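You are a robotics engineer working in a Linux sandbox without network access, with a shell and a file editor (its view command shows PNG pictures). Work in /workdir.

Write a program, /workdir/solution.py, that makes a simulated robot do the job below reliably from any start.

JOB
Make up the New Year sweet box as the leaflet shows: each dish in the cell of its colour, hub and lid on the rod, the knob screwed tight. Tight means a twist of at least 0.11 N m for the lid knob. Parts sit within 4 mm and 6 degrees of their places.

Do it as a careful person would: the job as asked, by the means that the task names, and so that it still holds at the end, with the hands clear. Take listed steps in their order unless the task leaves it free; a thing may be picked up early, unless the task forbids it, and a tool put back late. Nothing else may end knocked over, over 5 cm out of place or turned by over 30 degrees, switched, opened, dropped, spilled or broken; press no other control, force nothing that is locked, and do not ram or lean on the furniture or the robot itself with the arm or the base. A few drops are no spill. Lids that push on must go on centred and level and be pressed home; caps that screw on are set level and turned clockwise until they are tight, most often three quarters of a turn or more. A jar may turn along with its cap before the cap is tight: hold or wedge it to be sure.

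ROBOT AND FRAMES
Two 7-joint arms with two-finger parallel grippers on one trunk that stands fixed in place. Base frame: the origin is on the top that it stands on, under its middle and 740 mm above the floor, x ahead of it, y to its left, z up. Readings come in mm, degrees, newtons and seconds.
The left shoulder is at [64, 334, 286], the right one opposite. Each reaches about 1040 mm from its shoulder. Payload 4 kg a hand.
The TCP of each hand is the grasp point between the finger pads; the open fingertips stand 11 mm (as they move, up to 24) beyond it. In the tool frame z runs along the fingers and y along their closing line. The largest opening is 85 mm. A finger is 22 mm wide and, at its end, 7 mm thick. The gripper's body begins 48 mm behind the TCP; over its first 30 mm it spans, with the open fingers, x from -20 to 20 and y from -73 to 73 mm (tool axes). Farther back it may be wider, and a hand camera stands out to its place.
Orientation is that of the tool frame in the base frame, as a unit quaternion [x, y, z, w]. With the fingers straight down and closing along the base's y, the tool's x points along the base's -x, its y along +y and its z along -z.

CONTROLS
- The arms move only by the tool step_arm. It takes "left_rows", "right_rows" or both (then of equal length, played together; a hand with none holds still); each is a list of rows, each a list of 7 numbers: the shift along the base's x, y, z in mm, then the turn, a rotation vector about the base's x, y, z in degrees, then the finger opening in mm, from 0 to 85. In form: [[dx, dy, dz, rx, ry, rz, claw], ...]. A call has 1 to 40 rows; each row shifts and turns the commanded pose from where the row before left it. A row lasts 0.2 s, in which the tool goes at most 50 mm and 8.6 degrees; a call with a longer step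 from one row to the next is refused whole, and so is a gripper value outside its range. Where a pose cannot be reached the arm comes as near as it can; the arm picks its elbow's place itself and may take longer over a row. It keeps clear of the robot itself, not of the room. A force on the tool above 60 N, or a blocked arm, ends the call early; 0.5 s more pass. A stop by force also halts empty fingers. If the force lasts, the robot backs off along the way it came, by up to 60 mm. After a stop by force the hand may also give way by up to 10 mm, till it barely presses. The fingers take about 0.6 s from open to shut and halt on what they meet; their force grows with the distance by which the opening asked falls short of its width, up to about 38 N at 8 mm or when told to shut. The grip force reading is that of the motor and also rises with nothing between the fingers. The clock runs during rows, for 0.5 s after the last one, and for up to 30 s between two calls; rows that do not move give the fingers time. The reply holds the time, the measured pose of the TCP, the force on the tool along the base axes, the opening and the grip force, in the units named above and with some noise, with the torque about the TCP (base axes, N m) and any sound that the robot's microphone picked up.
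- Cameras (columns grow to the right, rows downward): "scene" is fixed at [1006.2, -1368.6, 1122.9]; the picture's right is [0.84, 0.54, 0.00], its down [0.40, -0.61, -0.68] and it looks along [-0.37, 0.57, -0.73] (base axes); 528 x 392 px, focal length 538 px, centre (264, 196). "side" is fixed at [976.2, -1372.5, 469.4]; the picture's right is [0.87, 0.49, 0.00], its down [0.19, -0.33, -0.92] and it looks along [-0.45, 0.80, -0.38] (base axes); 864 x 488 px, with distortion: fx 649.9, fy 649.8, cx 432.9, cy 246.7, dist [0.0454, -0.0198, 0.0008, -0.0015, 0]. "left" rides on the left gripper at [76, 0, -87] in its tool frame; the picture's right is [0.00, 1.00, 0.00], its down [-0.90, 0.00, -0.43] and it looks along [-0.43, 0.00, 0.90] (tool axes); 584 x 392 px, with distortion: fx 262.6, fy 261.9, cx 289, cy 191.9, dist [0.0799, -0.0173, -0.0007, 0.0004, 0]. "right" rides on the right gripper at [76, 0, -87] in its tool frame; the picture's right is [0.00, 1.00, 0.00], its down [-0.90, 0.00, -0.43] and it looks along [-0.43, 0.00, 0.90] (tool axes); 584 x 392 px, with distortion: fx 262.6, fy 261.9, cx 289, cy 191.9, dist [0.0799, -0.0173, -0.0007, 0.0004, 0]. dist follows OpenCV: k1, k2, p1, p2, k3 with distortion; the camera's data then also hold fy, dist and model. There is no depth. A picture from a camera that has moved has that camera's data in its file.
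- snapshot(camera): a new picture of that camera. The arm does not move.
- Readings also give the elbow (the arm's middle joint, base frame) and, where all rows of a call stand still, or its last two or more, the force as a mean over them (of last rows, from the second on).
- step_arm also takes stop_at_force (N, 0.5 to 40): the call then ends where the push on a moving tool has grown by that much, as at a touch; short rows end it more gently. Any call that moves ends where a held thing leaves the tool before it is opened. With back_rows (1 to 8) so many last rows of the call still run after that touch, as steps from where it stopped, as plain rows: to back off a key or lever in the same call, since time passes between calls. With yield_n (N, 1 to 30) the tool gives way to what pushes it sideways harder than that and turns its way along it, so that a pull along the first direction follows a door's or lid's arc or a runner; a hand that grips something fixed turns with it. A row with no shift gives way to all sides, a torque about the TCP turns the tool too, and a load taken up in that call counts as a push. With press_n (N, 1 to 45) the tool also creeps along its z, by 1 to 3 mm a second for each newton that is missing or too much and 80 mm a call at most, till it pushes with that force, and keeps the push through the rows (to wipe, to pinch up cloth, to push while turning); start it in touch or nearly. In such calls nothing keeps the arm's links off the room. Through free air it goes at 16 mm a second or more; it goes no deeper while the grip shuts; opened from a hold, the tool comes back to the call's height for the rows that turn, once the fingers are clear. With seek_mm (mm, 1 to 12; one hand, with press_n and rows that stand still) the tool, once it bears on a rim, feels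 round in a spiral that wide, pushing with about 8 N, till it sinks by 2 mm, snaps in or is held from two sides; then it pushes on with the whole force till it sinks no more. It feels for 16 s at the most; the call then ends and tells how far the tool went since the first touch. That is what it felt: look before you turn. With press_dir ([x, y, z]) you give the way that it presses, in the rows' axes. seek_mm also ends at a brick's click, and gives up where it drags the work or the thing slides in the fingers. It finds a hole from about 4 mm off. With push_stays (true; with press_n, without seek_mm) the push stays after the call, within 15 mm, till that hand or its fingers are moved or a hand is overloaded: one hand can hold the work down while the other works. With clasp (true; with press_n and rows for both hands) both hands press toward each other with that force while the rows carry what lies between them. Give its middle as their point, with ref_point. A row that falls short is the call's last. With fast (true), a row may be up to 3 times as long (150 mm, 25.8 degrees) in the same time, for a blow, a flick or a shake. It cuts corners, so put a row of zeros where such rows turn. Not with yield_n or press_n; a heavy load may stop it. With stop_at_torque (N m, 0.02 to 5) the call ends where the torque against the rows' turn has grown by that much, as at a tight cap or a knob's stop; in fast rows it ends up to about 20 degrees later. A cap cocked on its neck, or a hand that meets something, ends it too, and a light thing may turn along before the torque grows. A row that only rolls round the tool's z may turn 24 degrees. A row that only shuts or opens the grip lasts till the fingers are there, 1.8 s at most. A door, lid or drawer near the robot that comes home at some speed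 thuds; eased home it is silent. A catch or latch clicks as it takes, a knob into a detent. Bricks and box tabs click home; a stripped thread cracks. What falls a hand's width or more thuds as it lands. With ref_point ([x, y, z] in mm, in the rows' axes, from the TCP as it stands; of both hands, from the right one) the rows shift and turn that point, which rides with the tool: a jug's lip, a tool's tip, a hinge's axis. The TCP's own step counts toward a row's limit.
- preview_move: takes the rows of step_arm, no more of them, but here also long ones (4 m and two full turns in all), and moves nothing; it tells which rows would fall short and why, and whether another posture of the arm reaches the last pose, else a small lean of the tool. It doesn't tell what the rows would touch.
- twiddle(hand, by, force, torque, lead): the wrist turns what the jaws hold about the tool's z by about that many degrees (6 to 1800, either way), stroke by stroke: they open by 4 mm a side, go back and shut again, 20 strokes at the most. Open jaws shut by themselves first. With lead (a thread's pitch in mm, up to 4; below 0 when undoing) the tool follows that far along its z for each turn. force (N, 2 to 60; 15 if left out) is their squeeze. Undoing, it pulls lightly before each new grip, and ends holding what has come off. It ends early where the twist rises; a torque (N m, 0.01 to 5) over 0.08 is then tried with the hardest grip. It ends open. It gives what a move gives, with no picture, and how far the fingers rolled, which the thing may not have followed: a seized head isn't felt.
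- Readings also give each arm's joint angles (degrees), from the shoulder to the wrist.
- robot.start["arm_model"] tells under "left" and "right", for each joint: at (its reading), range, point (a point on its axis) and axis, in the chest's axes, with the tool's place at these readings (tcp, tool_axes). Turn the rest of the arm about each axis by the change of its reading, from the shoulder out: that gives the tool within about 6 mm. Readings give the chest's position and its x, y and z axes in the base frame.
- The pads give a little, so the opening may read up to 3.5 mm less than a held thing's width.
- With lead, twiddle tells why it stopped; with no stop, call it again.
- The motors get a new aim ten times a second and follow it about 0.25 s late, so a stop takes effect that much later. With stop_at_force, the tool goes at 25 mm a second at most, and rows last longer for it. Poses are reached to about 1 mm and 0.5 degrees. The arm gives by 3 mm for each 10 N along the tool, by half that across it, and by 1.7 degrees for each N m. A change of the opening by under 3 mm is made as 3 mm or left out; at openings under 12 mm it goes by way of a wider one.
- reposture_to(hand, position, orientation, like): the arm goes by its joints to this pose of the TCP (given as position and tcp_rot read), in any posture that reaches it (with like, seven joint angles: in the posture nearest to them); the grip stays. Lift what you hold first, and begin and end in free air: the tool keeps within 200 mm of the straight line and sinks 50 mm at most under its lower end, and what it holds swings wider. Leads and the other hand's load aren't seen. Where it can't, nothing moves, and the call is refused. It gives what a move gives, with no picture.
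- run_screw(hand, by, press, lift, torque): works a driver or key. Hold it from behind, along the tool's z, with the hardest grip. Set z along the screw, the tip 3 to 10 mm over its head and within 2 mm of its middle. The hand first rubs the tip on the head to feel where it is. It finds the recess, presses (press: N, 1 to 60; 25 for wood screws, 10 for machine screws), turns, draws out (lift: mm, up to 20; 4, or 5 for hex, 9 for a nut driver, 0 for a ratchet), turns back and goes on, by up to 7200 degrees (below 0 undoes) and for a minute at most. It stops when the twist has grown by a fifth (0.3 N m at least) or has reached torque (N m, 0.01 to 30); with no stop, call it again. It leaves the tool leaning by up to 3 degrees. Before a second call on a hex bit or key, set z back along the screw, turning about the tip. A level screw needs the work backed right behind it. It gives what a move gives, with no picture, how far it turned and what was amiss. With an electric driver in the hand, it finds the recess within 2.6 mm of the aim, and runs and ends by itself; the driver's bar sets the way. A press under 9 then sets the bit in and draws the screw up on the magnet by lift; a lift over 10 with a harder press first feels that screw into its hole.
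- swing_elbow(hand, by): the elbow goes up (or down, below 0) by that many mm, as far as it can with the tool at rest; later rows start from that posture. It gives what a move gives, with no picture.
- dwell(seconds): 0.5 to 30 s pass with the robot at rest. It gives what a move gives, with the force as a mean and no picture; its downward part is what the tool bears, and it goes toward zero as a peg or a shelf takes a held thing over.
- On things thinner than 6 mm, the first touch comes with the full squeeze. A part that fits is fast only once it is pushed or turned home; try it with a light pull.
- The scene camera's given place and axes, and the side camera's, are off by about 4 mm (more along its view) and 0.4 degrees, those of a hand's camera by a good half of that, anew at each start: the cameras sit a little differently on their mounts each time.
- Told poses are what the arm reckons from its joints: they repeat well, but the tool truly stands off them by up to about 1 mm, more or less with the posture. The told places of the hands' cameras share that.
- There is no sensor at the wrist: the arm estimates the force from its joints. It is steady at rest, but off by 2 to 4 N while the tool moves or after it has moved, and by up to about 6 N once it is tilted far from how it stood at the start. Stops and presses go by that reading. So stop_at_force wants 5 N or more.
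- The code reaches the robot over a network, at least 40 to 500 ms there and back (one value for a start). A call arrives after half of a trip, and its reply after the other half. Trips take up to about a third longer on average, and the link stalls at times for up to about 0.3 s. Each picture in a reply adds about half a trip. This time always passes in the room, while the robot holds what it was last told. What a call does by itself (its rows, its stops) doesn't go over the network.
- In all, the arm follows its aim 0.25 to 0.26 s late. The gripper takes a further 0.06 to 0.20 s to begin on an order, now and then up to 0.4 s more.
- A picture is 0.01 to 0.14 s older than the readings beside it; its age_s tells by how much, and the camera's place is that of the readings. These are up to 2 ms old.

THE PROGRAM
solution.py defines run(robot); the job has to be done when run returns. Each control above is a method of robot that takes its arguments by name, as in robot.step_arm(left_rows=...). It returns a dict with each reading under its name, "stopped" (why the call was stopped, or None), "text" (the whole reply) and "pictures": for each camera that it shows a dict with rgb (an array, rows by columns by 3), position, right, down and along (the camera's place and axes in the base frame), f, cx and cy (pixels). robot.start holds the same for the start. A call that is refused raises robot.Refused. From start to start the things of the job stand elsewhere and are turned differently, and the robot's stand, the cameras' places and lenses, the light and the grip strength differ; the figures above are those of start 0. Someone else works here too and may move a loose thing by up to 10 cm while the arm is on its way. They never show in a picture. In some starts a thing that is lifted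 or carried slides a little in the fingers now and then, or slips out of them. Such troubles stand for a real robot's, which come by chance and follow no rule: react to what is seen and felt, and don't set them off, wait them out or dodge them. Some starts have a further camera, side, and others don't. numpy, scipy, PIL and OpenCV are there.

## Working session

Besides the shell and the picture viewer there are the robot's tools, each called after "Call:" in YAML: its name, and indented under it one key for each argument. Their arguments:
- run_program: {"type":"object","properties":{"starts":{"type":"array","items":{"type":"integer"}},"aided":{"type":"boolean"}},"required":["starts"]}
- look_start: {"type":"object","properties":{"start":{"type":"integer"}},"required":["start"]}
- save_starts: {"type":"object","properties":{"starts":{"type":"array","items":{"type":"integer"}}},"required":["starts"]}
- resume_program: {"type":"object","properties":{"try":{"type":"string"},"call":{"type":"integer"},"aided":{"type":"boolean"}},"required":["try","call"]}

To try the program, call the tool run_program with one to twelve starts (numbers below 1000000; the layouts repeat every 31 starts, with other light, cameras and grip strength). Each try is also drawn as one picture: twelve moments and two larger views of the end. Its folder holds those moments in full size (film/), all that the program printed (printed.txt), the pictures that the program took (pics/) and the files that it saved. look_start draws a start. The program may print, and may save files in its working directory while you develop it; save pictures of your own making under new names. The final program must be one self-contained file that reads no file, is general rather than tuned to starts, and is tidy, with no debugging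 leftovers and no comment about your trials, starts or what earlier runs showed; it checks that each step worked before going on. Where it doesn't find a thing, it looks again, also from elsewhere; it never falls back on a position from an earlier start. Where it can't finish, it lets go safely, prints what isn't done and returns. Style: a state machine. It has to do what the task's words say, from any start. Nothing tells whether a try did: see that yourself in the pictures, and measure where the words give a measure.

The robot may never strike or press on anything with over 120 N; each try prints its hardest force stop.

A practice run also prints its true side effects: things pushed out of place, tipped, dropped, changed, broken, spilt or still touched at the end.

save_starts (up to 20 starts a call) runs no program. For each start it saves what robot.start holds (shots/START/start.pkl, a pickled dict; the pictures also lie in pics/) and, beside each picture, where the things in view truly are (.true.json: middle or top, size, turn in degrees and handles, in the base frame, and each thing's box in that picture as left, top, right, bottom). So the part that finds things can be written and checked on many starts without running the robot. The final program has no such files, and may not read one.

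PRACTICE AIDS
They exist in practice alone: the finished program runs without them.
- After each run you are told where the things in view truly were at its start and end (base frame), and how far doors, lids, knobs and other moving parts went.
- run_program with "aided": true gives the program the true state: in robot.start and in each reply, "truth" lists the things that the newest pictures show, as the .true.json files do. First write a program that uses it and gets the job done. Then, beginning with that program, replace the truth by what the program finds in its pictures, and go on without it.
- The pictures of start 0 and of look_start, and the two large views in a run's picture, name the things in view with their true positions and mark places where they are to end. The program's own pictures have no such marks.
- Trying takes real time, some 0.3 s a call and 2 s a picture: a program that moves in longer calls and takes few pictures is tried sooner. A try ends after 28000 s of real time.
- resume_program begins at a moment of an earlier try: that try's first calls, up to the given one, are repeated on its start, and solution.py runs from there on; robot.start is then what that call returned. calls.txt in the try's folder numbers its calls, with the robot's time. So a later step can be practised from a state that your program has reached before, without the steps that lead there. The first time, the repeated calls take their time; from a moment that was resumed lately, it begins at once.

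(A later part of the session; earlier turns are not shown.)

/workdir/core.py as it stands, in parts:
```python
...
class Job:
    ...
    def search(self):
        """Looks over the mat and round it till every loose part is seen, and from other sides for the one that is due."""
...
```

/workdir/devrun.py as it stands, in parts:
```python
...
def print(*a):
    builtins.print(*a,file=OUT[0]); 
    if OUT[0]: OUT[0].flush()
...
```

```bash
cd /workdir; sed -n 330,640p src/6_job.py; cat devrun.py tr2.py tr1.py ds.py ed.py build.sh
```

```text
            for level in range(5, 80, 18):
                view = PlanView(picture, centre, 110 + shape.radius, level + shape.plan[0, 2], 2.5)
                guesses += [guess for guess, _ in view.likenesses(shape, 0.3, 12 if shape is DISH else 4)]
        found = []
        for guess in guesses:
            seen = self.tint_at(pictures, shape, guess)
            if seen is None or self.likeliest(shape, seen) is not part:
                continue
            match = fit(pictures, shape, [guess, *tipped(shape, guess, (20, 50) if shape is KNOB else (18,))], LOOSE)
            found.append(match)
        best = max(found, key=lambda match: match.merit, default=None)
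        if best is None or best.merit < (0.55 if room.on_tray(shape, best.pose) else GOOD_MERIT):
            part.pose = None
            raise Trouble("it is not where it fell")
        part.pose = best.pose
        if distance(part.pose, seat) < 8 and self.sits_well(pictures, part):
            return self.count_in()
        if shape is KNOB:
            self.study_knob()
        return State.PICK

    def likeliest(self, shape, seen):
        """The part of this shape whose colour comes nearest to a seen tint, or None if none comes near."""
        part = min((part for part in self.parts if part.shape is shape), key=lambda part: unlikeness(part.tint, seen))
        return part if unlikeness(part.tint, seen) < 1.5 * TINT_LIMIT else None

    def study_knob(self):
        """The knob looks round however it lies, so its axis is taken from several slanting views."""
        knob = self.part
        centre = carry_points(knob.pose, KNOB.middle)
        for _ in range(2):
            self.pictures.append(self.view(centre, 180, 35, unlike=self.pictures[-2:]))
        guesses = [knob.pose, upright(centre - KNOB.middle), *tipped(KNOB, knob.pose, (25, 50, 75, 100))]
        knob.pose = fit(self.pictures, KNOB, guesses, leeway((4, 4, 5), (10, 10, 1)), tries=20).pose

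    # Handling

    def pick(self):
        arm, part = self.arm, self.part
        for grasp in self.room.grasps(arm, part)[:30]:
            route = arm.route(hover_over(grasp))
            if arm.can_follow(route + arm.arc(route[-1], grasp, 25)):
                break
        else:
            raise OutOfReach("there is no grasp in reach")
        arm.follow(route)
        picture = arm.look()
        if fit([picture], part.shape, [part.pose], leeway((1.5, 1.5, 1.5), (2, 2, 2))).merit < 0.35:
            raise Trouble("it has moved")
        pose = self.resting_pose([*self.pictures, picture])
        grasp, part.pose = pose @ inverse(part.pose) @ grasp, pose
        self.take_hold(grasp)
        arm.shut_on(2 * part.shape.stem.radius)
        self.hold = inverse(arm.tool) @ part.pose
        self.hold[1, 3] -= carry_points(self.hold, part.shape.stem.top * UP)[1]
        return State.STAGE if part.shape is KNOB and tilt_of(pose) > 6 else State.PLACE

    def resting_pose(self, pictures):
        """The pose of the part that is due; it is taken to stand level unless the pictures clearly show otherwise."""
        part = self.part
        others = self.room.bodies_near(part.pose, but=part)
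        free = fit(pictures, part.shape, [part.pose], leeway((2, 2, 2), (4, 4, 3)), others)
        middle = part.shape.deck * UP
        righted = with_axis(free.pose, UP)
        righted = shifted(righted, carry_points(free.pose, middle) - carry_points(righted, middle))
        level = fit(pictures, part.shape, [righted], leeway((2, 2, 2), (0.1, 0.1, 3)), others)
        return level.pose if tilt_of(free.pose) < 7 and level.merit > free.merit - 0.05 else free.pose

    def take_hold(self, grasp):
        """Comes down from above the grasp with the fingers just wide enough."""
        self.arm.claw = grasp_opening(self.part.shape)
        self.arm.settle_at(hover_over(grasp, 22), within=0.7)
        if self.arm.feel_to(grasp, 4) > 3:
            raise Trouble("the fingers met something on the way down")
        self.arm.wait(2)

    def carry_over(self, set_downs):
        """Carries the held part to above the first of the set-downs that the arm can get to; tells whether there is one."""
        arm, floor = self.arm, self.room.carry_floor(self.part.shape, self.hold)
        for _, tool in set_downs[:8]:
            above = shifted(tool, (floor(tool) - tool[2, 3]) * UP)
            route = arm.route(above, floor)
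            if arm.can_follow(route + arm.arc(above, tool, 25)):
                arm.follow(route)
                return True
        return False

    def held_pose(self, picture):
        """Where a picture shows the held part, which may have slid in the fingers. The knob's tilt does not show."""
        shape, expected = self.part.shape, picture.tool @ self.hold
        others = self.room.bodies_near(expected, but=self.part)
        if shape is KNOB:
            steady, loose, swings = leeway((1, 1, 1.5), (0.1,) * 3), leeway((4, 0.7, 4), (0.1,) * 3, picture.tool), (0,)
        else:
            steady = leeway((1, 1, 1.5), (0.8, 0.8, 2), expected)
            loose, swings = leeway((4, 0.7, 4), (3, 5, 8), picture.tool), (0, -10, 10, -20, 20)
        match = fit([picture], shape, [expected], steady, others)
        pinch = carry_points(expected, shape.stem.top * UP)
        guesses = [nudged(expected, np.r_[-slide * UP, swing * picture.tool[:3, 1]], pinch)
                   for slide in (0, 3, 6) for swing in swings]
        slid = fit([picture], shape, guesses, loose, others, tries=60)
        return slid.pose if slid.merit > match.merit + 0.1 else match.pose

    def measure_hold(self):
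        """Takes a picture in free air and measures in it how the part sits in the fingers."""
        picture = self.arm.look()
        self.part.pose = self.held_pose(picture)
        self.hold = inverse(picture.tool) @ self.part.pose
        return picture

    def target_for(self, pose, place):
        """The pose that a part is to take at a place: a round one keeps its turn."""
        if self.part.shape.symmetry:
            return place
        return pose_of(place[:3, 3], with_axis(pose, place[:3, 2])[:3, :3])

    def place(self):
        arm, room, part = self.arm, self.room, self.part
        seatings = [seating for seating in room.seatings(arm, part, self.hold) if seating[0] < 2 * STAGING_COST]
        if not self.carry_over(sorted(seatings, key=self.turning_cost)):
            return State.STAGE
        depth, self.reviewed = part.entry + 3 - part.seat[2, 3], False
        for attempt in range(3):
            self.follow_tray(self.measure_hold())
            target = self.target_for(part.pose, room.tray @ part.seat)
            if not room.set_downs(arm, part, self.hold, target, (0,)):
                break
            arm.settle_at(shifted(target, depth * UP) @ inverse(self.hold), self.hold[:3, 3])
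            bottom = arm.aim[2, 3] - depth - 1
            if arm.feel_to(shifted(arm.aim, (bottom - arm.aim[2, 3]) * UP)) > 3.5 and attempt:
                arm.seek()
                arm.feel_to(shifted(arm.aim, min(0.0, bottom - arm.aim[2, 3]) * UP))
            pose = self.held_pose(arm.look())
            if pose[2, 3] < target[2, 3] + 3 and apart(pose, target) < 4:
                part.pose = pose
                self.let_go()
                return State.CHECK
            arm.rise(target[2, 3] + depth + 12 - pose[2, 3], 6)
        raise Trouble("it does not go in")

    def turning_cost(self, set_down):
        cost, tool = set_down
        return cost + abs(self.arm.roll(tool) - self.arm.roll(self.arm.aim)) / 300

    def let_go(self):
        arm = self.arm
        if arm.claw == 0:
            arm.open_to(arm.gap + 13)
        arm.glide(hover_over(arm.aim, 30), 8)
        arm.claw = OPEN
        arm.rise(35, 8)

    def stage(self):
        """Sets the held part down on a bare place of the mat, to take it anew from there."""
        arm, room, part = self.arm, self.room, self.part
        spots = room.free_spots(arm, part)
        while spots:
            spot, *spots = spots
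            spots = [other for other in spots if apart(other, spot) > 45]
            if not self.carry_over(sorted(room.set_downs(arm, part, self.hold, spot, range(0, 360, 20)), key=self.turning_cost)):
                continue
            self.measure_hold()
            target = pose_of(spot[:3, 3], with_axis(part.pose, UP)[:3, :3])
            arm.glide(shifted(target, (CARRY_LOW - MAT_TOP) * UP) @ inverse(self.hold))
            left = arm.feel_to(shifted(target, 8 * UP) @ inverse(self.hold), 5)
            if not left and arm.feel_to(shifted(target, -UP) @ inverse(self.hold)) < 5:
                part.pose, part.fell = target, False
                self.let_go()
                return State.CHOOSE
        return State.GIVE_UP

    def sits_well(self, pictures, part):
        """Whether the pictures show the part in its seat."""
        shape, seat = part.shape, self.room.tray @ part.seat
        others, keyed = self.room.bodies_near(seat, but=part), bool(shape.symmetry)
        seated = fit(pictures, shape, [seat], leeway((1, 1, 0.3), (0.1, 0.1, 1.5 if keyed else 0.1)), others)
        free = fit(pictures, shape, [seat], leeway((3, 3, 4), (5, 5, 4 if keyed else 0.1)), others, tries=30)
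        match = free if free.merit > seated.merit + 0.06 else seated
        seen = self.tint_at(pictures, shape, match.pose, others)
        coloured = seen is None or unlikeness(part.tint, seen) < 1.5 * TINT_LIMIT
        near = distance(match.pose, seat) < 3 and np.linalg.norm(turn_between(seat, match.pose)) < 4.5
        return match.merit > GOOD_MERIT and coloured and near

    def count_in(self):
        part = self.part
        part.pose, part.placed, part.fell = self.room.tray @ part.seat, True, False
        print(f"{part.name} is in place")
        return State.CHOOSE

    def check(self):
        picture, self.part.fell = self.arm.look(), True
        self.follow_tray(picture)
        if not self.sits_well([picture], self.part):
            raise Trouble("it does not seem to sit in its place")
        return self.count_in()

    def review(self):
        """Before the lid goes on, all that is in the tray is checked once more."""
        picture = self.view(self.room.tray[:3, 3], 290)
        self.follow_tray(picture)
        self.reviewed = True
        for part in [part for part in self.parts if part.placed and not self.sits_well([picture], part)]:
            print(f"{part.name} needs another look")
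            part.placed, part.fell = False, True
        return State.CHOOSE

    def reach_for_knob(self):
        """Brings the open fingers round the knob on the rod, from straight above."""
        arm, room = self.arm, self.room
        knob = self.part = self.parts[-1]
        grasp = arm.stance(knob.pose[:3, 3] + (KNOB.stem.keep_above + 1 + fingertip(30)) * UP, 0)
        arm.claw = OPEN
        arm.follow(arm.route(hover_over(grasp, 35)))
        self.follow_tray(arm.look())
        self.take_hold(shifted(grasp, np.r_[room.tray[:2, 3] - grasp[:2, 3], 0]))

    def knob_is_down(self):
        """Whether the knob is seen to have run down the thread onto the lid."""
        knob = self.parts[-1]
        pictures = [self.arm.look(), self.view(knob.pose[:3, 3], 190, 40)]
        halfway = shifted(knob.pose, -THREAD / 2 * UP)
        match = fit(pictures, KNOB, [halfway], leeway((1, 1, 2), (0.1,) * 3), self.room.bodies_near(halfway, but=knob), tries=20)
        return match.merit > GOOD_MERIT and match.pose[2, 3] < halfway[2, 3]

    def screw(self):
        """Turns the knob till the twist is reached twice running, at the end of the thread and not before."""
        self.reach_for_knob()
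        stops = 0
        for _ in range(6):
            rolled, twisted = self.arm.twiddle(720, PITCH, TWIST)
            self.turns, stops = self.turns + rolled / 360, stops + 1 if twisted else 0
            if stops == 2 or self.turns > THREAD / PITCH + 2.5:
                break
        self.let_go()
        if stops < 2 or not (self.turns > 0.8 * THREAD / PITCH or self.knob_is_down()):
            print("the knob has not run down the thread")
            return State.UNSCREW
        self.tight = True
        self.clear_hand()
        print("the box is made up and its knob is tight")
        return State.CHOOSE

    def unscrew(self):
        """Takes the knob off the rod again and sets it down, to be taken anew."""
        arm, knob = self.arm, self.parts[-1]
        knob.setbacks += 3
        if knob.setbacks > MOST_SETBACKS:
            return State.GIVE_UP
        self.reach_for_knob()
        arm.twiddle(-360 * (min(self.turns, THREAD / PITCH) + 0.5), -PITCH, 2 * TWIST)
        self.hold, self.turns = inverse(arm.tool) @ knob.pose, 0.0
        knob.placed, knob.fell = False, True
        arm.shut_on(2 * KNOB.stem.radius)
        if arm.feel_to(shifted(arm.aim, 10 * UP)) > 3:
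            self.let_go()
            return State.GIVE_UP
        return State.STAGE

    def clear_hand(self):
        arm = self.arm
        radius, azimuth = arm.polar(arm.aim[:3, 3])
        spot = arm.shoulder + np.clip(radius, 320, 520) * heading(azimuth)
        arm.follow(arm.route(arm.stance(spot, np.clip(arm.roll(arm.aim), -120, 120))))

    # Setbacks

    def recover(self):
        arm, part = self.arm, self.part
        if part is not None:
            part.setbacks += 1
            if part.setbacks > MOST_SETBACKS:
                return State.GIVE_UP
        if arm.load:
            return State.STAGE
        if isinstance(self.trouble, Dropped):
            part.pose, part.fell = upright((*(arm.tool @ self.hold)[:2, 3], MAT_TOP)), True
            self.reviewed = False
        if arm.tool[2, 3] < FREE_HEIGHT - 10:
            self.let_go()
        other_can_reach = self.room.tray is not None and self.idle.polar(self.room.tray[:3, 3])[0] < 650
        if isinstance(self.trouble, OutOfReach) and other_can_reach:
            self.clear_hand()
            self.arm, self.idle = self.idle, self.arm
            return State.TAKE_OVER
        return State.CHOOSE

    def give_up(self):
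        """Sets down by touch what is held, lifts the hand away and tells what is left to do."""
        arm = self.arm
        try:
            if arm.load:
                arm.feel_to(shifted(arm.aim, -(arm.aim @ self.hold)[2, 3] * UP))
                self.let_go()
            self.clear_hand()
        except (Trouble, self.robot.Refused) as trouble:
            print(f"the hand could not be lifted clear: {trouble}")
        undone = [f"the {part.name} is not in place" for part in self.parts if not part.placed]
        print("not done: " + "; ".join(undone + ["the knob is not screwed tight"] * (not self.tight)))
        return State.DONE


def run(robot):
    Job(robot).run()
"""dev wrapper: logs calls, fits and truth"""
import sys,pickle,time,copy
sys.path.insert(0,'/workdir')
import numpy as np
import core
from core import *
import builtins
OUT=[None]
def print(*a):
    builtins.print(*a,file=OUT[0]); 
    if OUT[0]: OUT[0].flush()
def both(*a):
    print('>>',*a)
    if OUT[0] and not str(a[0]).endswith('is in place'): builtins.print(*a)
core.print=both
NAMES={id(getattr(core,n)):n for n in ('DISH','HUB','LID','KNOB','TRAY','MAT')}
def nm(shape): return NAMES.get(id(shape),'TRAY')
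def pp(p): return '(%.1f %.1f %.1f) yaw %.1f tilt %.1f'%(*p[:3,3],bearing(p[:3,0]),tilt_of(p))
class Log:
    def __init__(s,robot,verbose=True):
        s.r=robot; s.start=robot.start; s.Refused=robot.Refused; s.log=[]; s.n=0; s.truth={}; s.v=verbose; s.t=0; s.npic=0
    def __getattr__(s,name):
        f=getattr(s.r,name)
        def call(**kw):
            try: r=f(**kw)
            except s.Refused as e:
                s.log.append((name,kw,('refused',str(e)))); print('   REFUSED',name,e); raise
            s.n+=1; s.log.append((name,kw,r))
            for t in r.get('truth') or []: s.truth[t['name']]=t
            s.t=r.get('t',s.t)
            if name=='snapshot':
                for p in r['pictures'].values(): p['n']=s.n
                s.npic+=1
            elif name=='preview_move':
                if 'short' in r['text']: print('   #%d preview'%s.n,r['text'][:170])
            else:
                h='left' if 'left_rows' in kw or kw.get('hand')=='left' else 'right'
                extra=[l for l in r['text'].split('\n') if not l.startswith(('t:','left_','right_','chest','right joints','left joints','truth'))]
                if s.v or extra: print('   #%d %.0fs %s[%d] %s %s gap %s F %s q %s %s'%(s.n,s.t,name[:4],len(kw.get(h+'_rows',[])),h[0],r[h+'_position'],r[h+'_finger_gap'],r[h+'_contact_force'],np.round(r[h+'_joint angles']).astype(int).tolist(),[e[:200] for e in extra] or ''))
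            return r
        return call
FITS=[]; PICS={}
def patch(L,hook=None):
    if not hasattr(core,'_fit'): core._fit=core.fit; core._init=Picture.__init__
    def init(self,shot,*a,**k): core._init(self,shot,*a,**k); self.n=shot.get('n',0)
    Picture.__init__=init
    def fit(pictures,shape,guesses,freedom,others=(),tries=12):
        m=core._fit(pictures,shape,guesses,freedom,others,tries); who=sys._getframe(1).f_code.co_name
        for p in pictures: PICS[p.n]=dict(tool=p.tool,gap=p.gap,mount=inverse(p.told)@p.pose)
        FITS.append(dict(who=who,caller=sys._getframe(2).f_code.co_name,pics=[p.n for p in pictures],shape=nm(shape),guesses=list(guesses),freedom=freedom,
                         others=[(nm(a),b) for a,b in others],members=[(nm(a),b) for a,b in getattr(shape,'members',())],pose=m.pose,merit=m.merit,count=m.count,truth=dict(L.truth),
                         part=L.job.part.name if L.job.part else None,tray=L.job.room.tray,
                         bodies=[(nm(a),b) for a,b in L.job.room.bodies(but=L.job.part)]))
        if who not in ('sightings','trace'):
            print('      fit %s %s %s %s q %.2f n %d m %.2f moved %.1f/%.1f %s'%(who,nm(shape),[p.n for p in pictures],pp(m.pose),m.quality,m.count,m.merit,distance(m.pose,guesses[0]),np.linalg.norm(turn_between(m.pose,guesses[0])),err(L,shape,m.pose)))
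        return m
    core.fit=fit
CEN={'DISH':(-.8,0,23.5),'HUB':(0,0,24.5),'LID':(0,0,20),'KNOB':(0,0,11),'TRAY':(0,0,42),'MAT':(0,0,-4)}
KEY={'DISH':'dish','HUB':'hub','LID':'box lid','KNOB':'knob','TRAY':'round sweet','MAT':'box board'}
def err(L,shape,pose):
    n=nm(shape); c=carry_points(pose,CEN[n]); ts=[t for k,t in L.truth.items() if KEY[n] in k]
    if not ts: return ''
    t=min(ts,key=lambda t:np.linalg.norm(c-t['centre']))
    return '| true %s d %s tilt %s'%(t['name'][:6],(c-t['centre']).round(1),t['tilt'])+(' dyaw %.1f'%wrapped(bearing(pose[:3,0])-t['yaw']) if n=='DISH' else '')
def make(L):
    job=Job(L); L.job=job
    for st in State:
        n=st.name.lower()
        if hasattr(job,n) and n!='choose':
            def w(f=getattr(job,n),n=n):
                print('== %s %s (call %d, %.0fs, real %.0f)'%(n,job.part.name if job.part else '',L.n,L.t,time.time()-T0)); return f()
            setattr(job,n,w)
    ident=job.identify
    def identify(s):
        r=ident(s)
        print('      sightings',len(s),'; '.join('%s %s m %.2f dt %.2f %s'%(p.name[:6],pp(x.match.pose),x.match.merit,unlikeness(p.tint,x.tint),err(L,p.shape,x.match.pose)[2:]) for p,x in r.items()).replace('; ','\n                  '))
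        rest=[x for x in s if all(apart(x.match.pose,y.match.pose)>15 for y in r.values())]
        if rest: print('        unused',[(nm(x.shape),x.match.pose[:3,3].round().tolist(),round(x.match.merit,2),[round(float(v),2) for v in x.tint]) for x in rest][:8])
        return r
    job.identify=identify
    rc=job.read_cells
    def read_cells(p):
        rc(p); print('      mount',job.arm.mount[:3,3].round(2),turn_between(np.eye(4),job.arm.mount).round(2),'white',job.arm.white.round(2),'tray',pp(job.room.tray))
        print('      cells',[(d.name[:4],round(bearing(d.seat[:3,0]) + bearing(job.room.tray[:3,0]))%360,round(bearing(d.tint))%360,round(float(np.linalg.norm(d.tint)),2)) for d in job.dishes])
    job.read_cells=read_cells
    tr=job.trace
    def trace():
        try: return tr()
        finally:
            key={'hub':'hub','lid':'box lid'}.get(job.part.name,job.part.name); t=[v for k,v in L.truth.items() if key in k]
            p=job.part.pose
            if t: both('   TRACE %s true %s tilt %s (%.0f from tray) -> %s'%(job.part.name,t[0]['centre'],t[0]['tilt'],np.linalg.norm(np.subtract(t[0]['centre'][:2],job.room.tray[:2,3])),'None' if p is None else 'err %s tilt %.0f'%((carry_points(p,CEN[nm(job.part.shape)])-t[0]['centre']).round(),tilt_of(p))))
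    job.trace=trace
    return job
def strip(log):
    out=[]
    for name,kw,r in log:
        if isinstance(r,dict):
            r=dict(r); r['pictures']={k:{a:b for a,b in p.items() if a!='rgb'} for k,p in (r.get('pictures') or {}).items()}
        out.append((name,kw,r))
    return out
T0=time.time()
def run(robot,tweak=None):
    global T0; T0=time.time(); FITS.clear(); OUT[0]=open('verbose.txt','w')
    L=Log(robot); patch(L); job=make(L)
    if tweak: tweak(job,L)
    try: job.run()
    except Exception:
        import traceback; both('CRASH',traceback.format_exc()[-500:])
    finally:
        both('END calls %d pics %d sim %.0f real %.0f setbacks %d tight %s'%(L.n,L.npic,L.t,time.time()-T0,job.setbacks,job.tight))
        pickle.dump((FITS,PICS),open('fits.pkl','wb'))
        if getattr(robot,'fake',False) is not True:
            pickle.dump((robot.start,strip(L.log)),open('log.pkl','wb')); open('core_used.py','w').write(open('/workdir/core.py').read())


def drops(prob=1.0,only=None,frac=None,seed=0):
    """fault injection: lets each part go once at a random point of its way"""
    def tweak(job,L):
        rng=np.random.default_rng([seed,int(abs(L.start['right_joint angles'][0]*10)),int(L.start['pictures']['scene']['rgb'].sum())])
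        done=set(); co=job.carry_over
        def carry_over(set_downs):
            arm,part=job.arm,job.part
            if part in done or (only and not any(o in part.name for o in only)): return co(set_downs)
            done.add(part)
            if rng.random()>prob: return co(set_downs)
            def follow(poses):
                del arm.follow
                u=rng.uniform(*(frac or (0.15,1.0))); k=max(1,int(u*len(poses))); w=arm.load
                rows=[arm.row_to(p) for p in poses[max(0,k-38):k]] if k<=38 else None
                if rows is None:
                    arm.play(poses[:k-30]); rows=[arm.row_to(p) for p in poses[k-30:k]]
                arm.load=None; arm.claw=w+8
                rows+=[arm.row_to(p) for p in (poses[k:k+2] or poses[-1:])]
                arm.read(L.step_arm(**{arm.side+'_rows':rows}))
                arm.wait(2); arm.claw=0.; arm.wait(4); arm.aim=arm.tool
                p=arm.tool@job.hold
                both('INJECT drop %s at %.2f: %s, %.0f from tray'%(part.name,u,pp(p),apart(p,job.room.tray)))
                job.watch=part.name
                raise Dropped('it slipped out of the fingers')
            arm.follow=follow
            try: return co(set_downs)
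            finally: arm.__dict__.pop('follow',None)
        job.carry_over=carry_over
    return tweak
from tr1 import *
import time,re
from multiprocessing import Pool
class J(Job):
    def __init__(s): pass
def job_for(R,f):
    txt=open(R.d+'/verbose.txt').read(); j=J(); j.room=Room(()); j.parts=j.room.parts=leaflet_parts()
    j.arm=type('A',(),{})(); j.arm.white=np.array([float(x) for x in re.search(r'white \[([^\]]*)\]',txt).group(1).split()])
    cells={a:tint(h,s) for a,y,h,s in eval(re.search(r'cells (\[.*\])',txt).group(1))}
    for p in j.parts:
        if p.shape is DISH: p.tint=cells[p.name[:4]]
    j.part=[p for p in j.parts if p.name==f['part']][0]; j.room.tray=f['tray']
    return j
def work(i):
    R,f,t=C[i]; j=job_for(R,f); shape=j.part.shape; t0=time.time()
    P=[R.pic(n) for n in f['pics']]; bodies=[(SH[a],b) for a,b in f['bodies']]
    # point looked at
    A=np.zeros((3,3)); b=np.zeros(3)
    for p in P:
        d=p.tool[:3,:3]@np.array([-np.sin(np.radians(12)),0,np.cos(np.radians(12))]); M=np.eye(3)-np.outer(d,d); A+=M; b+=M@p.eye
    inj=[x for x in R.fits if x['who']=='trace' and x['pics']==f['pics']][0]
    centre=np.array([*(np.array(t['centre'][:2])+np.random.default_rng(i).normal(size=2)*30),40.])
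    boxed=[(a,b) for a,b in bodies if apart(b,f['tray'])<90]
    Q=[p.without(boxed) for p in P]
    G=[g for p in P for g in poses_anyhow(p,shape,j.part.tint,j.arm.white,centre,60)]; t1=time.time()
    rank=[k%60 for k,g in enumerate(G) if np.linalg.norm(carry_points(g,CEN[f['shape']])[:2]-t['centre'][:2])<14 and abs(tilt_of(g)-t['tilt'])<25]
    G2=[g for g in G if (s:=j.tint_at(P,shape,g)) is not None and j.likeliest(shape,s) is j.part]
    ms=sorted([refine(Q,shape,g,g,leeway((6,6,12),(10,10,10)),spreads=(6,5,4,3,2,1.5,1,.8)) for g in G2],key=lambda m:-m.evidence)
    ms=sorted([fit(Q,shape,[m.pose],LOOSE,[(a,b) for a,b in boxed if apart(b,m.pose)<a.radius+70],tries=16) for m in ms[:12]],key=lambda m:-m.evidence)
    def e(m): return np.linalg.norm(carry_points(m.pose,CEN[f['shape']])-t['centre'])+abs(tilt_of(m.pose)-t['tilt'])/2
    good=[m for m in ms if e(m)<7]; bad=[m for m in ms if e(m)>=7]
    return '%s %s %s tilt %d rank %s n %d good %.2f/%d (%.1f) bad %.2f/%d (%.0f)  %.0fs+%.0fs'%(R.name[4:],f['part'][:6],f['pics'],t['tilt'],sorted(rank)[:2],len(G2),*((good[0].merit,good[0].evidence,e(good[0])) if good else (0,0,0)),*((bad[0].merit,bad[0].evidence,e(bad[0])) if bad else (0,0,0)),t1-t0,time.time()-t1)
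C=[]; last=None
for c in cases(sys.argv[1] if len(sys.argv)>1 else '017_*'):
    k=(c[0].name,c[1]['part'],tuple(c[2]['centre']))
    if k!=last and not (c[1]['part']=='lid' and C[-1][1]['part']=='lid'): C.append(c)
    last=k
if __name__=='__main__':
    for r in Pool(2).imap(work,range(len(C))): print(r,flush=True)
from ds import *
def cases(pattern='017_*'):
    out=[]
    for d in sorted(glob.glob('runs/'+pattern)):
        R=Run(d[5:]); seen=set()
        for f in R.fits:
            if f['who']=='trace' and tuple(f['pics']) not in seen:
                seen.add(tuple(f['pics'])); key={'hub':'hub','lid':'box lid'}.get(f['part'],f['part'])
                t=[v for k,v in f['truth'].items() if key in k][0]
                out.append((R,f,t))
    return out
if __name__=='__main__':
    ims=[]; last=None
    for R,f,t in cases():
        k=(R.name,f['part'],t['tilt']>60)
        if (t['tilt']>60 or f['part']=='lid') and k!=last:
            print(R.name,f['part'],f['pics'],t); last=k
            for n in f['pics']: ims.append(draw(R.pic(n),[],scale=3,crop=420 if f['part']!='lid' else 840,centre=t['centre']))
    ims=[cv2.resize(i,(380,380),interpolation=cv2.INTER_AREA) for i in ims]
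    cv2.imwrite('v/tr1.png',np.vstack([np.hstack(ims[i:i+4]) for i in range(0,12,4)]))
"""datasets of logged fits"""
import pickle,sys,glob,os
sys.path.insert(0,'/workdir')
import numpy as np, core
from core import *
from mont import mont
SH=dict(DISH=DISH,HUB=HUB,LID=LID,KNOB=KNOB,TRAY=TRAY,MAT=MAT)
CEN={'DISH':(-.8,0,23.5),'HUB':(0,0,24.5),'LID':(0,0,20),'KNOB':(0,0,11),'TRAY':(0,0,42),'MAT':(0,0,-4)}
KEY={'DISH':'dish','HUB':'hub','LID':'box lid','KNOB':'knob','TRAY':'round sweet','MAT':'box board'}
import json
_IDX={}
def load_shot(d,n):
    if d not in _IDX:
        calls=[int(l.split()[0]) for l in open(d+'/calls.txt') if 'snapshot' in l]
        fs=sorted([x for x in glob.glob(d+'/pics/*.png') if not os.path.basename(x).startswith('000')],key=lambda x:int(os.path.basename(x).split('_')[0]))
        _IDX[d]=dict(zip(calls,fs))
    f=_IDX[d][n]
    sh=json.load(open(f[:-3]+'json')); sh['rgb']=cv2.imread(f)[...,::-1]; return sh
class Run:
    def __init__(s,name):
        s.name=name; s.d=d='/workdir/runs/'+name
        s.fits,s.pics=pickle.load(open(d+'/fits.pkl','rb'))
    def pic(s,n):
        p=s.pics[n]; P=Picture(load_shot(s.d,n),p['tool'],p['gap'],p['mount']); P.n=n
        if p['tool'] is not None: assert np.linalg.norm(carry_points(p['tool'],CAMERA)-P.told[:3,3])<3,(s.name,n)
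        return P
def err(truth,name,pose):
    c=carry_points(pose,CEN[name]); ts=[t for t in (truth.values() if isinstance(truth,dict) else truth) if KEY[name] in t['name']]
    if not ts: return None,None
    t=min(ts,key=lambda t:np.linalg.norm(c-t['centre']))
    return c-t['centre'],t
def pp(p): return '(%.1f %.1f %.1f) yaw %.1f tilt %.1f'%(*p[:3,3],bearing(p[:3,0]),tilt_of(p))
def draw(P,items,scale=2,crop=None,others=(),gamma=.75,centre=None):
    im=cv2.resize(P.rgb.clip(0,255).astype(np.uint8)[...,::-1],None,fx=scale,fy=scale,interpolation=cv2.INTER_CUBIC)
    im=(255*(im/255.)**gamma).astype(np.uint8)
    allp=[]
    for k,(shape,pose) in enumerate(items):
        e=P.edges_of(shape,pose,others)
        if not len(e): continue
        px=(P.pixels(carry_points(pose,e[:,:3]))+.5)*scale-.5
        if k==0: allp=px
        for p in px: cv2.circle(im,(int(p[0]*16),int(p[1]*16)),20,[(0,255,0),(255,255,0),(255,0,255)][k%3],-1,cv2.LINE_AA,4)
    if centre is not None: allp=(P.pixels(np.array([centre]))+.5)*scale
    if crop and len(allp):
        c=((allp.min(0)+allp.max(0))/2).astype(int)
        im=cv2.getRectSubPix(im,(crop,crop),(float(c[0]),float(c[1])))
    return im
def rep(f,a,b,n=1):
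    p='/workdir/src/'+[x for x in __import__('os').listdir('/workdir/src') if x.startswith(str(f))][0]
    s=open(p).read(); assert s.count(a)>=1,('missing',a[:60]); assert n==0 or s.count(a)==n,('count',s.count(a),a[:60]); open(p,'w').write(s.replace(a,b))
#!/bin/sh
cd /workdir; cat src/*.py > core.py
```

```bash
cd /workdir; ls runs | tr '\n' ' '; echo; for d in runs/0*; do if [ -f $d/verbose.txt ] && ! grep -q INJECT $d/verbose.txt; then grep -H -B3 "slipped out" $d/verbose.txt | cut -c1-210; fi; done | head -70
```

```text
002_start1 004_start1 005_start1 006_start1 007_start1 008_start1 009_start1 010_start1 011_start19 012_start1 013_start2 013_start4 013_start5 013_start8 014_start10 014_start13 014_start19 014_start22 014_start26 014_start29 014_start3 014_start4 014_start6 014_start8 015_start31 015_start38 015_start40 015_start42 017_start1 017_start2 017_start3 017_start4 017_start5 017_start7 
runs/014_start26/verbose.txt-   #149 243s step[5] r [447.0, -496.4, 63.3] gap 15.6 F [0.4, 0.7, 1.6] q [-49, 42, -39, 109, 39, 42, 76] 
runs/014_start26/verbose.txt-== place red date dish (call 149, 243s, real 292)
runs/014_start26/verbose.txt-   #151 245s step[39] r [448.8, -498.4, 148.2] gap 0.0 F [-0.9, 1.0, -0.1] q [-54, 34, -45, 104, 29, 55, 81] ['stopped in row 6 (right hand): the held thing left the tool; the comma
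runs/014_start26/verbose.txt:>> place, red date dish: it slipped out of the fingers
--
runs/014_start26/verbose.txt-   #246 401s step[5] r [298.1, -371.4, 65.1] gap 15.6 F [0.7, 0.3, 0.9] q [12, 24, 17, 140, 0, 22, -120] 
runs/014_start26/verbose.txt-== place peanut dish (call 246, 401s, real 488)
runs/014_start26/verbose.txt-   #248 405s step[37] r [451.1, -437.5, 142.3] gap 0.0 F [0.7, 1.5, 0.2] q [-12, 22, 0, 115, 7, 38, -41] ['stopped in row 18 (right hand): the held thing left the tool; the commande
runs/014_start26/verbose.txt:>> place, peanut dish: it slipped out of the fingers
runs/014_start6/verbose.txt-== place melon seed dish (call 109, 199s, real 257)
runs/014_start6/verbose.txt-== stage melon seed dish (call 109, 199s, real 257)
runs/014_start6/verbose.txt-   #111 204s step[19] r [388.1, -474.2, 128.3] gap 0.0 F [-0.5, 0.2, 0.4] q [-60, 49, -30, 91, -5, 77, 140] ['stopped in row 18 (right hand): the held thing left the tool; the comman
runs/014_start6/verbose.txt:>> stage, melon seed dish: it slipped out of the fingers
--
runs/014_start6/verbose.txt-   #141 260s step[5] r [410.0, -722.8, 61.4] gap 15.7 F [1.4, 0.3, -1.5] q [-55, 46, -8, 85, 1, 51, 81] 
runs/014_start6/verbose.txt-== place red date dish (call 141, 260s, real 332)
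runs/014_start6/verbose.txt-   #143 262s step[29] r [409.6, -722.9, 130.1] gap 0.0 F [2.0, 2.5, -0.7] q [-56, 41, -8, 82, 1, 60, 81] ['stopped in row 4 (right hand): the held thing left the tool; the commanded 
runs/014_start6/verbose.txt:>> place, red date dish: it slipped out of the fingers
--
runs/014_start6/verbose.txt-   #180 331s step[5] r [379.8, -286.7, 63.1] gap 15.7 F [1.6, 2.0, 1.7] q [11, 27, 4, 128, -5, 24, -50] 
runs/014_start6/verbose.txt-== place haw candy dish (call 180, 331s, real 418)
runs/014_start6/verbose.txt-   #182 336s step[32] r [491.1, -460.2, 148.0] gap 0.0 F [-1.2, 2.2, -0.8] q [-26, 30, -13, 99, 8, 52, 48] ['stopped in row 20 (right hand): the held thing left the tool; the command
runs/014_start6/verbose.txt:>> place, haw candy dish: it slipped out of the fingers
--
runs/014_start6/verbose.txt-   #232 424s step[5] r [595.3, -358.3, 55.1] gap 15.7 F [1.7, 2.5, -0.3] q [11, 48, 24, 87, -23, 50, -97] 
runs/014_start6/verbose.txt-== place lotus seed dish (call 232, 424s, real 549)
runs/014_start6/verbose.txt-   #234 426s step[40] r [594.8, -357.5, 129.0] gap 0.0 F [0.5, 1.3, -1.9] q [13, 42, 27, 84, -20, 60, -99] ['stopped in row 5 (right hand): the held thing left the tool; the commande
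runs/014_start6/verbose.txt:>> place, lotus seed dish: it slipped out of the fingers
```

```bash
cd /workdir; grep -n -B6 "held up on its way" runs/017_start5/verbose.txt | cut -c1-260 | head -50; grep -n -A14 "== study_tray" runs/017_start5/verbose.txt | cut -c1-220 | sed -n 16,48p
```

```text
292-                  haw ca (184.7 -389.0 6.3) yaw -111.2 tilt 1.0 m 0.63 dt 0.02 true haw ca d [ 1.6 -0.3 -2.2] tilt 0 dyaw -0.2
293-                  dried  (385.0 -278.5 2.2) yaw 172.3 tilt 2.4 m 0.64 dt 0.08 true dried  d [ 0.2  1.6 -6.3] tilt 0 dyaw -0.7
294-                  lotus  (97.3 -194.4 3.0) yaw 176.5 tilt 6.7 m 0.62 dt 0.03 true lotus  d [ 0.3  0.5 -1.5] tilt 9 dyaw -1.5
295-                  peanut (287.0 -379.6 5.3) yaw 173.1 tilt 0.1 m 0.61 dt 0.07 true peanut d [ 1.7 -0.6 -3.2] tilt 0 dyaw -0.9
296-   #202 303s step[27] r [119.8, -172.3, 307.4] gap 85.2 F [-1.2, 1.9, -0.3] q [155, 50, 141, 120, -20, 94, -55] ['the right upper arm leant on something, up to 52 N', 'hardest press of base, trunk or arm so far: 51 N', 'stops so far: 1', 'stopped in row 22
297-   #203 304s step[3] r [119.7, -172.3, 307.4] gap 85.2 F [-1.2, 1.9, -0.3] q [155, 50, 141, 120, -20, 94, -55] ['hardest press of base, trunk or arm so far: 51 N', 'stops so far: 1']
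298:>> search, melon seed dish: the arm was held up on its way
--
339-                  haw ca (184.5 -389.1 5.2) yaw -110.7 tilt 1.0 m 0.65 dt 0.02 true haw ca d [ 1.4 -0.4 -3.3] tilt 0 dyaw 0.3
340-                  dried  (385.3 -278.3 3.0) yaw 172.3 tilt 2.4 m 0.63 dt 0.08 true dried  d [ 0.3  1.6 -5.6] tilt 0 dyaw -0.7
341-                  lotus  (97.0 -194.6 4.9) yaw 177.0 tilt 7.2 m 0.65 dt 0.03 true lotus  d [-0.1  0.5  0.3] tilt 9 dyaw -1.0
342-                  peanut (286.9 -378.8 5.4) yaw 172.8 tilt 0.6 m 0.60 dt 0.07 true peanut d [ 1.7 -0.2 -3.1] tilt 0 dyaw -1.2
343-   #233 361s step[27] r [121.8, -172.8, 307.2] gap 85.2 F [0.4, 0.3, -1.0] q [155, 50, 141, 120, -20, 94, -54] ['the right upper arm leant on something, up to 42 N', 'hardest press of base, trunk or arm so far: 51 N', 'stops so far: 2', 'stopped in row 22 
344-   #234 362s step[3] r [121.7, -172.8, 307.3] gap 85.2 F [0.3, 0.3, -1.0] q [155, 50, 141, 120, -20, 94, -54] ['hardest press of base, trunk or arm so far: 51 N', 'stops so far: 2']
345:>> search, melon seed dish: the arm was held up on its way
--
386-                  haw ca (184.4 -388.9 5.4) yaw -111.2 tilt 1.4 m 0.66 dt 0.02 true haw ca d [ 1.1 -0.3 -3.1] tilt 0 dyaw -0.2
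387-                  dried  (385.0 -278.5 2.7) yaw 172.4 tilt 2.2 m 0.65 dt 0.08 true dried  d [ 0.3  1.7 -5.8] tilt 0 dyaw -0.6
388-                  lotus  (98.8 -194.8 5.7) yaw 178.2 tilt 7.4 m 0.65 dt 0.09 true lotus  d [1.6 0.2 1.1] tilt 9 dyaw 0.2
389-                  peanut (286.6 -379.1 5.3) yaw 173.4 tilt 0.3 m 0.61 dt 0.07 true peanut d [ 1.4 -0.3 -3.2] tilt 0 dyaw -0.6
390-   #264 419s step[27] r [122.9, -173.2, 307.3] gap 85.2 F [1.6, 0.8, -0.4] q [153, 51, 142, 120, -20, 95, -52] ['the right upper arm leant on something, up to 42 N', 'hardest press of base, trunk or arm so far: 51 N', 'stops so far: 3', 'stopped in row 22 
391-   #265 421s step[3] r [122.7, -173.2, 307.3] gap 85.2 F [1.6, 0.7, -0.4] q [153, 51, 142, 120, -20, 95, -52] ['hardest press of base, trunk or arm so far: 51 N', 'stops so far: 3']
392:>> search, melon seed dish: the arm was held up on its way
--
497:== study_tray melon seed dish (call 323, 533s, real 574)
498-   #325 539s step[26] l [326.4, -17.3, 246.8] gap 85.2 F [-0.6, 0.2, 0.6] q [44, 27, -4, 84, -6, 78, 138] ['hardest press of base, trunk or arm so far: 51 N', 'stops so far: 3']
499-      fit spot_tray TRAY [326] (268.8 -10.5 9.3) yaw 89.7 tilt 0.1 q 0.74 n 760 m 0.72 moved 2.8/89.7 | true round  d [-1.2  3.5  1.3] tilt 0
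500-      fit study_tray TRAY [326] (268.7 -10.6 9.3) yaw 89.8 tilt 0.2 q 0.74 n 760 m 0.72 moved 0.0/0.2 | true round  d [-1.1  3.4  1.3] tilt 0
501-   #328 547s step[20] l [262.7, 45.2, 178.5] gap 85.2 F [0.6, -1.6, 0.8] q [58, 9, 12, 125, -15, 37, 48] ['hardest press of base, trunk or arm so far: 51 N', 'stops so far: 3']
502-      fit study_tray TRAY [329] (267.8 -15.1 9.2) yaw 89.7 tilt 0.7 q 0.73 n 732 m 0.72 moved 4.7/0.6 | true round  d [-1.9 -0.8  1.2] tilt 0
503-   #331 553s step[20] l [215.1, -26.7, 178.7] gap 85.2 F [0.0, 0.3, 1.0] q [107, 23, 42, 110, -4, 51, -81] ['hardest press of base, trunk or arm so far: 51 N', 'stops so far: 3']
504-      fit study_tray TRAY [332] (272.8 -12.6 14.6) yaw 91.4 tilt 0.6 q 0.46 n 732 m 0.45 moved 7.0/1.7 | true round  d [3.2 1.2 6.6] tilt 0
505-   #334 561s step[36] l [257.7, -9.8, 186.8] gap 85.2 F [0.5, -0.6, 0.8] q [62, 17, -6, 112, 14, 48, 107] ['hardest press of base, trunk or arm so far: 51 N', 'stops so far: 3']
506-      fit study_tray TRAY [335] (268.5 -10.9 8.5) yaw 89.7 tilt 0.1 q 0.68 n 674 m 0.67 moved 0.9/0.0 | true round  d [-1.5  3.2  0.5] tilt 0
507->> study_tray, melon seed dish: the views of the tray disagree
508-== recover melon seed dish (call 335, 561s, real 601)
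509:== study_tray melon seed dish (call 335, 561s, real 601)
510-   #337 564s step[9] l [324.6, -13.5, 248.5] gap 85.2 F [-0.1, -1.0, 0.1] q [37, 27, -15, 85, -2, 77, 134] ['hardest press of base, trunk or arm so far: 51 N', 'stops so far: 3']
511-      fit spot_tray TRAY [338] (268.7 -10.6 9.0) yaw 89.7 tilt 0.1 q 0.74 n 760 m 0.73 moved 2.6/89.7 | true round  d [-1.3  3.5  1. ] tilt 0
512-      fit study_tray TRAY [338] (268.7 -10.5 9.0) yaw 89.7 tilt 0.2 q 0.75 n 760 m 0.74 moved 0.0/0.2 | true round  d [-1.2  3.6  1. ] tilt 0
513-   #340 573s step[20] l [262.2, 45.0, 178.0] gap 85.2 F [0.1, 0.1, 1.0] q [48, 10, 0, 125, -12, 36, 44] ['hardest press of base, trunk or arm so far: 51 N', 'stops so far: 3']
514-      fit study_tray TRAY [341] (267.9 -15.1 9.0) yaw 89.7 tilt 0.7 q 0.74 n 734 m 0.72 moved 4.6/0.6 | true round  d [-1.8 -0.7  1. ] tilt 0
515-   #343 578s step[20] l [214.4, -26.6, 177.6] gap 85.2 F [-0.1, 0.3, 0.6] q [105, 23, 39, 111, -3, 50, -83] ['hardest press of base, trunk or arm so far: 51 N', 'stops so far: 3']
516-      fit study_tray TRAY [344] (269.5 -12.1 10.0) yaw 90.6 tilt 2.2 q 0.44 n 713 m 0.43 moved 2.0/2.4 | true round  d [0.8 0.9 1.9] tilt 0
517-   #346 586s step[36] l [257.7, -9.9, 187.2] gap 85.2 F [-0.4, -0.9, 0.3] q [60, 17, -9, 112, 16, 48, 105] ['hardest press of base, trunk or arm so far: 51 N', 'stops so far: 3']
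518-      fit study_tray TRAY [347] (268.5 -11.1 8.5) yaw 89.7 tilt 0.1 q 0.69 n 670 m 0.68 moved 0.8/0.1 | true round  d [-1.5  3.   0.5] tilt 0
519->> study_tray, melon seed dish: the views of the tray disagree
520-== recover melon seed dish (call 347, 586s, real 624)
521:== study_tray melon seed dish (call 347, 586s, real 624)
522-   #349 590s step[9] l [325.1, -13.8, 248.1] gap 85.2 F [-1.4, -0.6, -0.9] q [35, 27, -17, 84, -1, 77, 133] ['hardest press of base, trunk or arm so far: 51 N', 'stops so far: 3']
523-      fit spot_tray TRAY [350] (268.7 -10.5 9.1) yaw 89.8 tilt 0.1 q 0.73 n 760 m 0.72 moved 2.7/89.8 | true round  d [-1.3  3.5  1.1] tilt 0
524-      fit study_tray TRAY [350] (268.7 -10.4 9.1) yaw 89.7 tilt 0.2 q 0.74 n 760 m 0.73 moved 0.1/0.2 | true round  d [-1.2  3.7  1.1] tilt 0
525-   #352 598s step[20] l [262.3, 45.0, 178.4] gap 85.2 F [0.6, -2.0, 0.1] q [46, 10, -2, 124, -11, 36, 43] ['hardest press of base, trunk or arm so far: 51 N', 'stops so far: 3']
526-      fit study_tray TRAY [353] (267.7 -15.1 8.9) yaw 89.7 tilt 0.7 q 0.73 n 732 m 0.72 moved 4.7/0.6 | true round  d [-1.9 -0.8  0.9] tilt 0
527-   #355 603s step[20] l [214.8, -25.8, 178.6] gap 85.2 F [-0.2, 0.2, -0.3] q [102, 22, 35, 111, 0, 50, -86] ['hardest press of base, trunk or arm so far: 51 N', 'stops so far: 3']
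528-      fit study_tray TRAY [356] (272.6 -10.5 9.4) yaw 90.5 tilt 1.5 q 0.42 n 709 m 0.42 moved 3.9/1.8 | true round  d [2.5 2.3 1.4] tilt 0
```

```bash
cd /workdir; sed -n 270,297p runs/017_start5/verbose.txt | grep '#' | cut -c1-420; grep -l "leant" runs/*/verbose.txt runs/*/printed.txt; cat > q1.py <<'E'
import re,glob,numpy as np
rows=[]
for f in glob.glob('runs/01[3-7]*/verbose.txt'):
    for l in open(f):
        m=re.search(r'step\[\d+\] (\w) (\[.*?\]) gap.* q (\[.*?\])',l)
        if m: rows.append((f[5:16],m.group(1),eval(m.group(2)),eval(m.group(3))))
r=[x for x in rows if x[1]=='r']
for x in sorted(r,key=lambda x:-x[3][0])[:200:8]: print(x)
l=[x for x in rows if x[1]=='l']
for x in sorted(l,key=lambda x:x[3][0])[:40:8]: print(x)
for x in sorted(l,key=lambda x:-x[3][0])[:40:8]: print(x)
E
python q1.py
```

```text
   #184 preview right hand would fall short: row 9, 10, 11, 12, 13, 14, 15 (row 9: joint 1 at its end (1 is at the shoulder); short by 52.0 mm and 5.0 degrees; another posture of the arm
   #185 preview right hand would fall short: row 9, 10, 11, 12, 13, 14, 15 (row 9: joint 1 at its end (1 is at the shoulder); short by 7.0 mm and 0.0 degrees; another posture of the arm 
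   #186 preview right hand would fall short: row 9, 10, 11, 12, 13, 14, 15 (row 9: joint 1 at its end (1 is at the shoulder); short by 50.0 mm and 8.0 degrees; another posture of the arm
   #187 preview right hand would fall short: row 10, 11, 12, 13, 14, 15 (row 10: joint 1 at its end (1 is at the shoulder); short by 12.0 mm and 1.0 degrees; another posture of the arm r
   #188 preview right hand would fall short: row 10, 11, 12, 13, 14, 15 (row 10: joint 1 at its end (1 is at the shoulder); short by 66.0 mm and 6.0 degrees; another posture of the arm r
   #189 preview right hand would fall short: row 10, 11, 12, 13, 14, 15 (row 10: joint 1 at its end (1 is at the shoulder); short by 55.0 mm and 6.0 degrees; another posture of the arm r
   #190 preview right hand would fall short: row 9, 10, 11, 12, 13, 14, 15 (row 9: joint 1 at its end (1 is at the shoulder); short by 14.0 mm and 2.0 degrees; another posture of the arm
   #191 preview right hand would fall short: row 9, 10, 11, 12, 13, 14, 15, 16 (row 9: joint 1 at its end (1 is at the shoulder); short by 24.0 mm and 4.0 degrees; another posture of the
   #193 285s step[26] r [417.9, -459.8, 308.3] gap 85.2 F [0.7, 0.9, -1.8] q [99, -2, 121, 107, 1, 60, 2] 
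   #196 290s step[18] r [299.5, -425.3, 307.9] gap 85.2 F [1.7, 3.4, 0.2] q [88, 22, 122, 114, -7, 74, -72] 
   #199 296s step[16] r [147.2, -476.1, 308.1] gap 85.2 F [1.5, 1.0, -1.1] q [63, 27, 140, 120, -5, 83, -98] 
   #202 303s step[27] r [119.8, -172.3, 307.4] gap 85.2 F [-1.2, 1.9, -0.3] q [155, 50, 141, 120, -20, 94, -55] ['the right upper arm leant on something, up to 52 N', 'hardest press of base, trunk or arm so far: 51 N', 'stops so far: 1', 'stopped in row 22 (right hand): the arm was blocked (upper arm on something outside); the commanded pose is now the measured one']
   #203 304s step[3] r [119.7, -172.3, 307.4] gap 85.2 F [-1.2, 1.9, -0.3] q [155, 50, 141, 120, -20, 94, -55] ['hardest press of base, trunk or arm so far: 51 N', 'stops so far: 1']
runs/017_start5/verbose.txt
('017_start5/', 'r', [119.8, -172.3, 307.4], [155, 50, 141, 120, -20, 94, -55])
('014_start4/', 'r', [391.7, -208.7, 63.3], [154, -50, 113, 124, 63, 52, -87])
('017_start4/', 'r', [390.4, -208.2, 85.8], [152, -48, 110, 124, 59, 54, -84])
('013_start4/', 'r', [390.7, -206.7, 113.4], [150, -47, 104, 122, 56, 60, -83])
('017_start2/', 'r', [342.6, -200.6, 307.6], [147, 10, 142, 114, -16, 66, 55])
('014_start22', 'r', [308.7, -356.0, 64.5], [145, -31, 136, 140, 56, 35, -169])
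('017_start4/', 'r', [624.2, -558.0, 101.9], [140, -55, 144, 66, 31, 67, -100])
('014_start4/', 'r', [577.4, -604.1, 190.5], [140, -67, 110, 44, 68, 112, 23])
('014_start22', 'r', [624.9, -556.1, 99.7], [139, -59, 131, 68, 51, 74, -114])
('017_start4/', 'r', [625.2, -557.5, 100.9], [139, -56, 144, 66, 31, 67, -100])
('014_start22', 'r', [589.5, -551.3, 196.4], [138, -48, 129, 71, 48, 81, -112])
('017_start2/', 'r', [739.8, -681.4, 289.0], [138, -56, 130, 36, 45, 74, -12])
('017_start4/', 'r', [593.8, -607.1, 155.6], [136, -36, 148, 107, 82, 33, -95])
('014_start4/', 'r', [574.2, -597.0, 91.6], [136, -51, 134, 105, 93, 60, -123])
('014_start4/', 'r', [574.5, -596.3, 123.3], [135, -48, 132, 104, 88, 62, -118])
('017_start4/', 'r', [578.7, -605.3, 115.4], [134, -51, 147, 72, 28, 65, -130])
('014_start4/', 'r', [573.7, -597.6, 156.5], [134, -45, 130, 103, 84, 62, -114])
('013_start4/', 'r', [577.9, -671.6, 134.9], [130, -72, 103, 54, 78, 102, 44])
('014_start4/', 'r', [577.0, -671.6, 162.4], [130, -69, 103, 52, 77, 104, 46])
('013_start4/', 'r', [578.2, -671.7, 70.1], [129, -76, 105, 58, 81, 97, 41])
('014_start4/', 'r', [624.3, -558.9, 102.2], [129, -77, 94, 58, 69, 94, 99])
('014_start4/', 'r', [623.1, -559.0, 99.6], [128, -77, 95, 59, 69, 94, 99])
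('017_start2/', 'r', [724.1, -810.2, 259.1], [127, -56, 135, 49, 48, 52, -20])
('017_start4/', 'r', [351.6, -242.7, 160.8], [126, -51, 76, 135, 60, 62, -36])
('017_start4/', 'r', [293.3, -370.4, 64.5], [126, -36, 126, 138, 47, 38, -56])
('014_start19', 'l', [200.7, 595.1, 400.6], [-44, -2, 18, 92, 0, 91, 152])
('014_start29', 'l', [284.1, 130.2, 400.7], [-6, -1, -45, 90, -1, 91, 140])
('017_start7/', 'l', [289.1, 137.3, 400.6], [-1, -1, -39, 90, -1, 91, 142])
('014_start26', 'l', [300.9, 152.1, 400.9], [32, -2, -4, 91, 0, 91, 144])
('017_start5/', 'l', [325.3, -13.8, 248.9], [33, 28, -21, 84, 1, 78, 131])
('017_start5/', 'l', [215.1, -26.7, 178.7], [107, 23, 42, 110, -4, 51, -81])
('017_start5/', 'l', [257.7, -9.9, 187.2], [60, 17, -9, 112, 16, 48, 105])
('014_start13', 'l', [242.1, 92.0, 401.1], [53, -2, 1, 91, 0, 91, 128])
('017_start5/', 'l', [262.3, 45.0, 178.4], [46, 10, -2, 124, -11, 36, 43])
('017_start5/', 'l', [324.6, -13.5, 248.5], [37, 27, -15, 85, -2, 77, 134])
```

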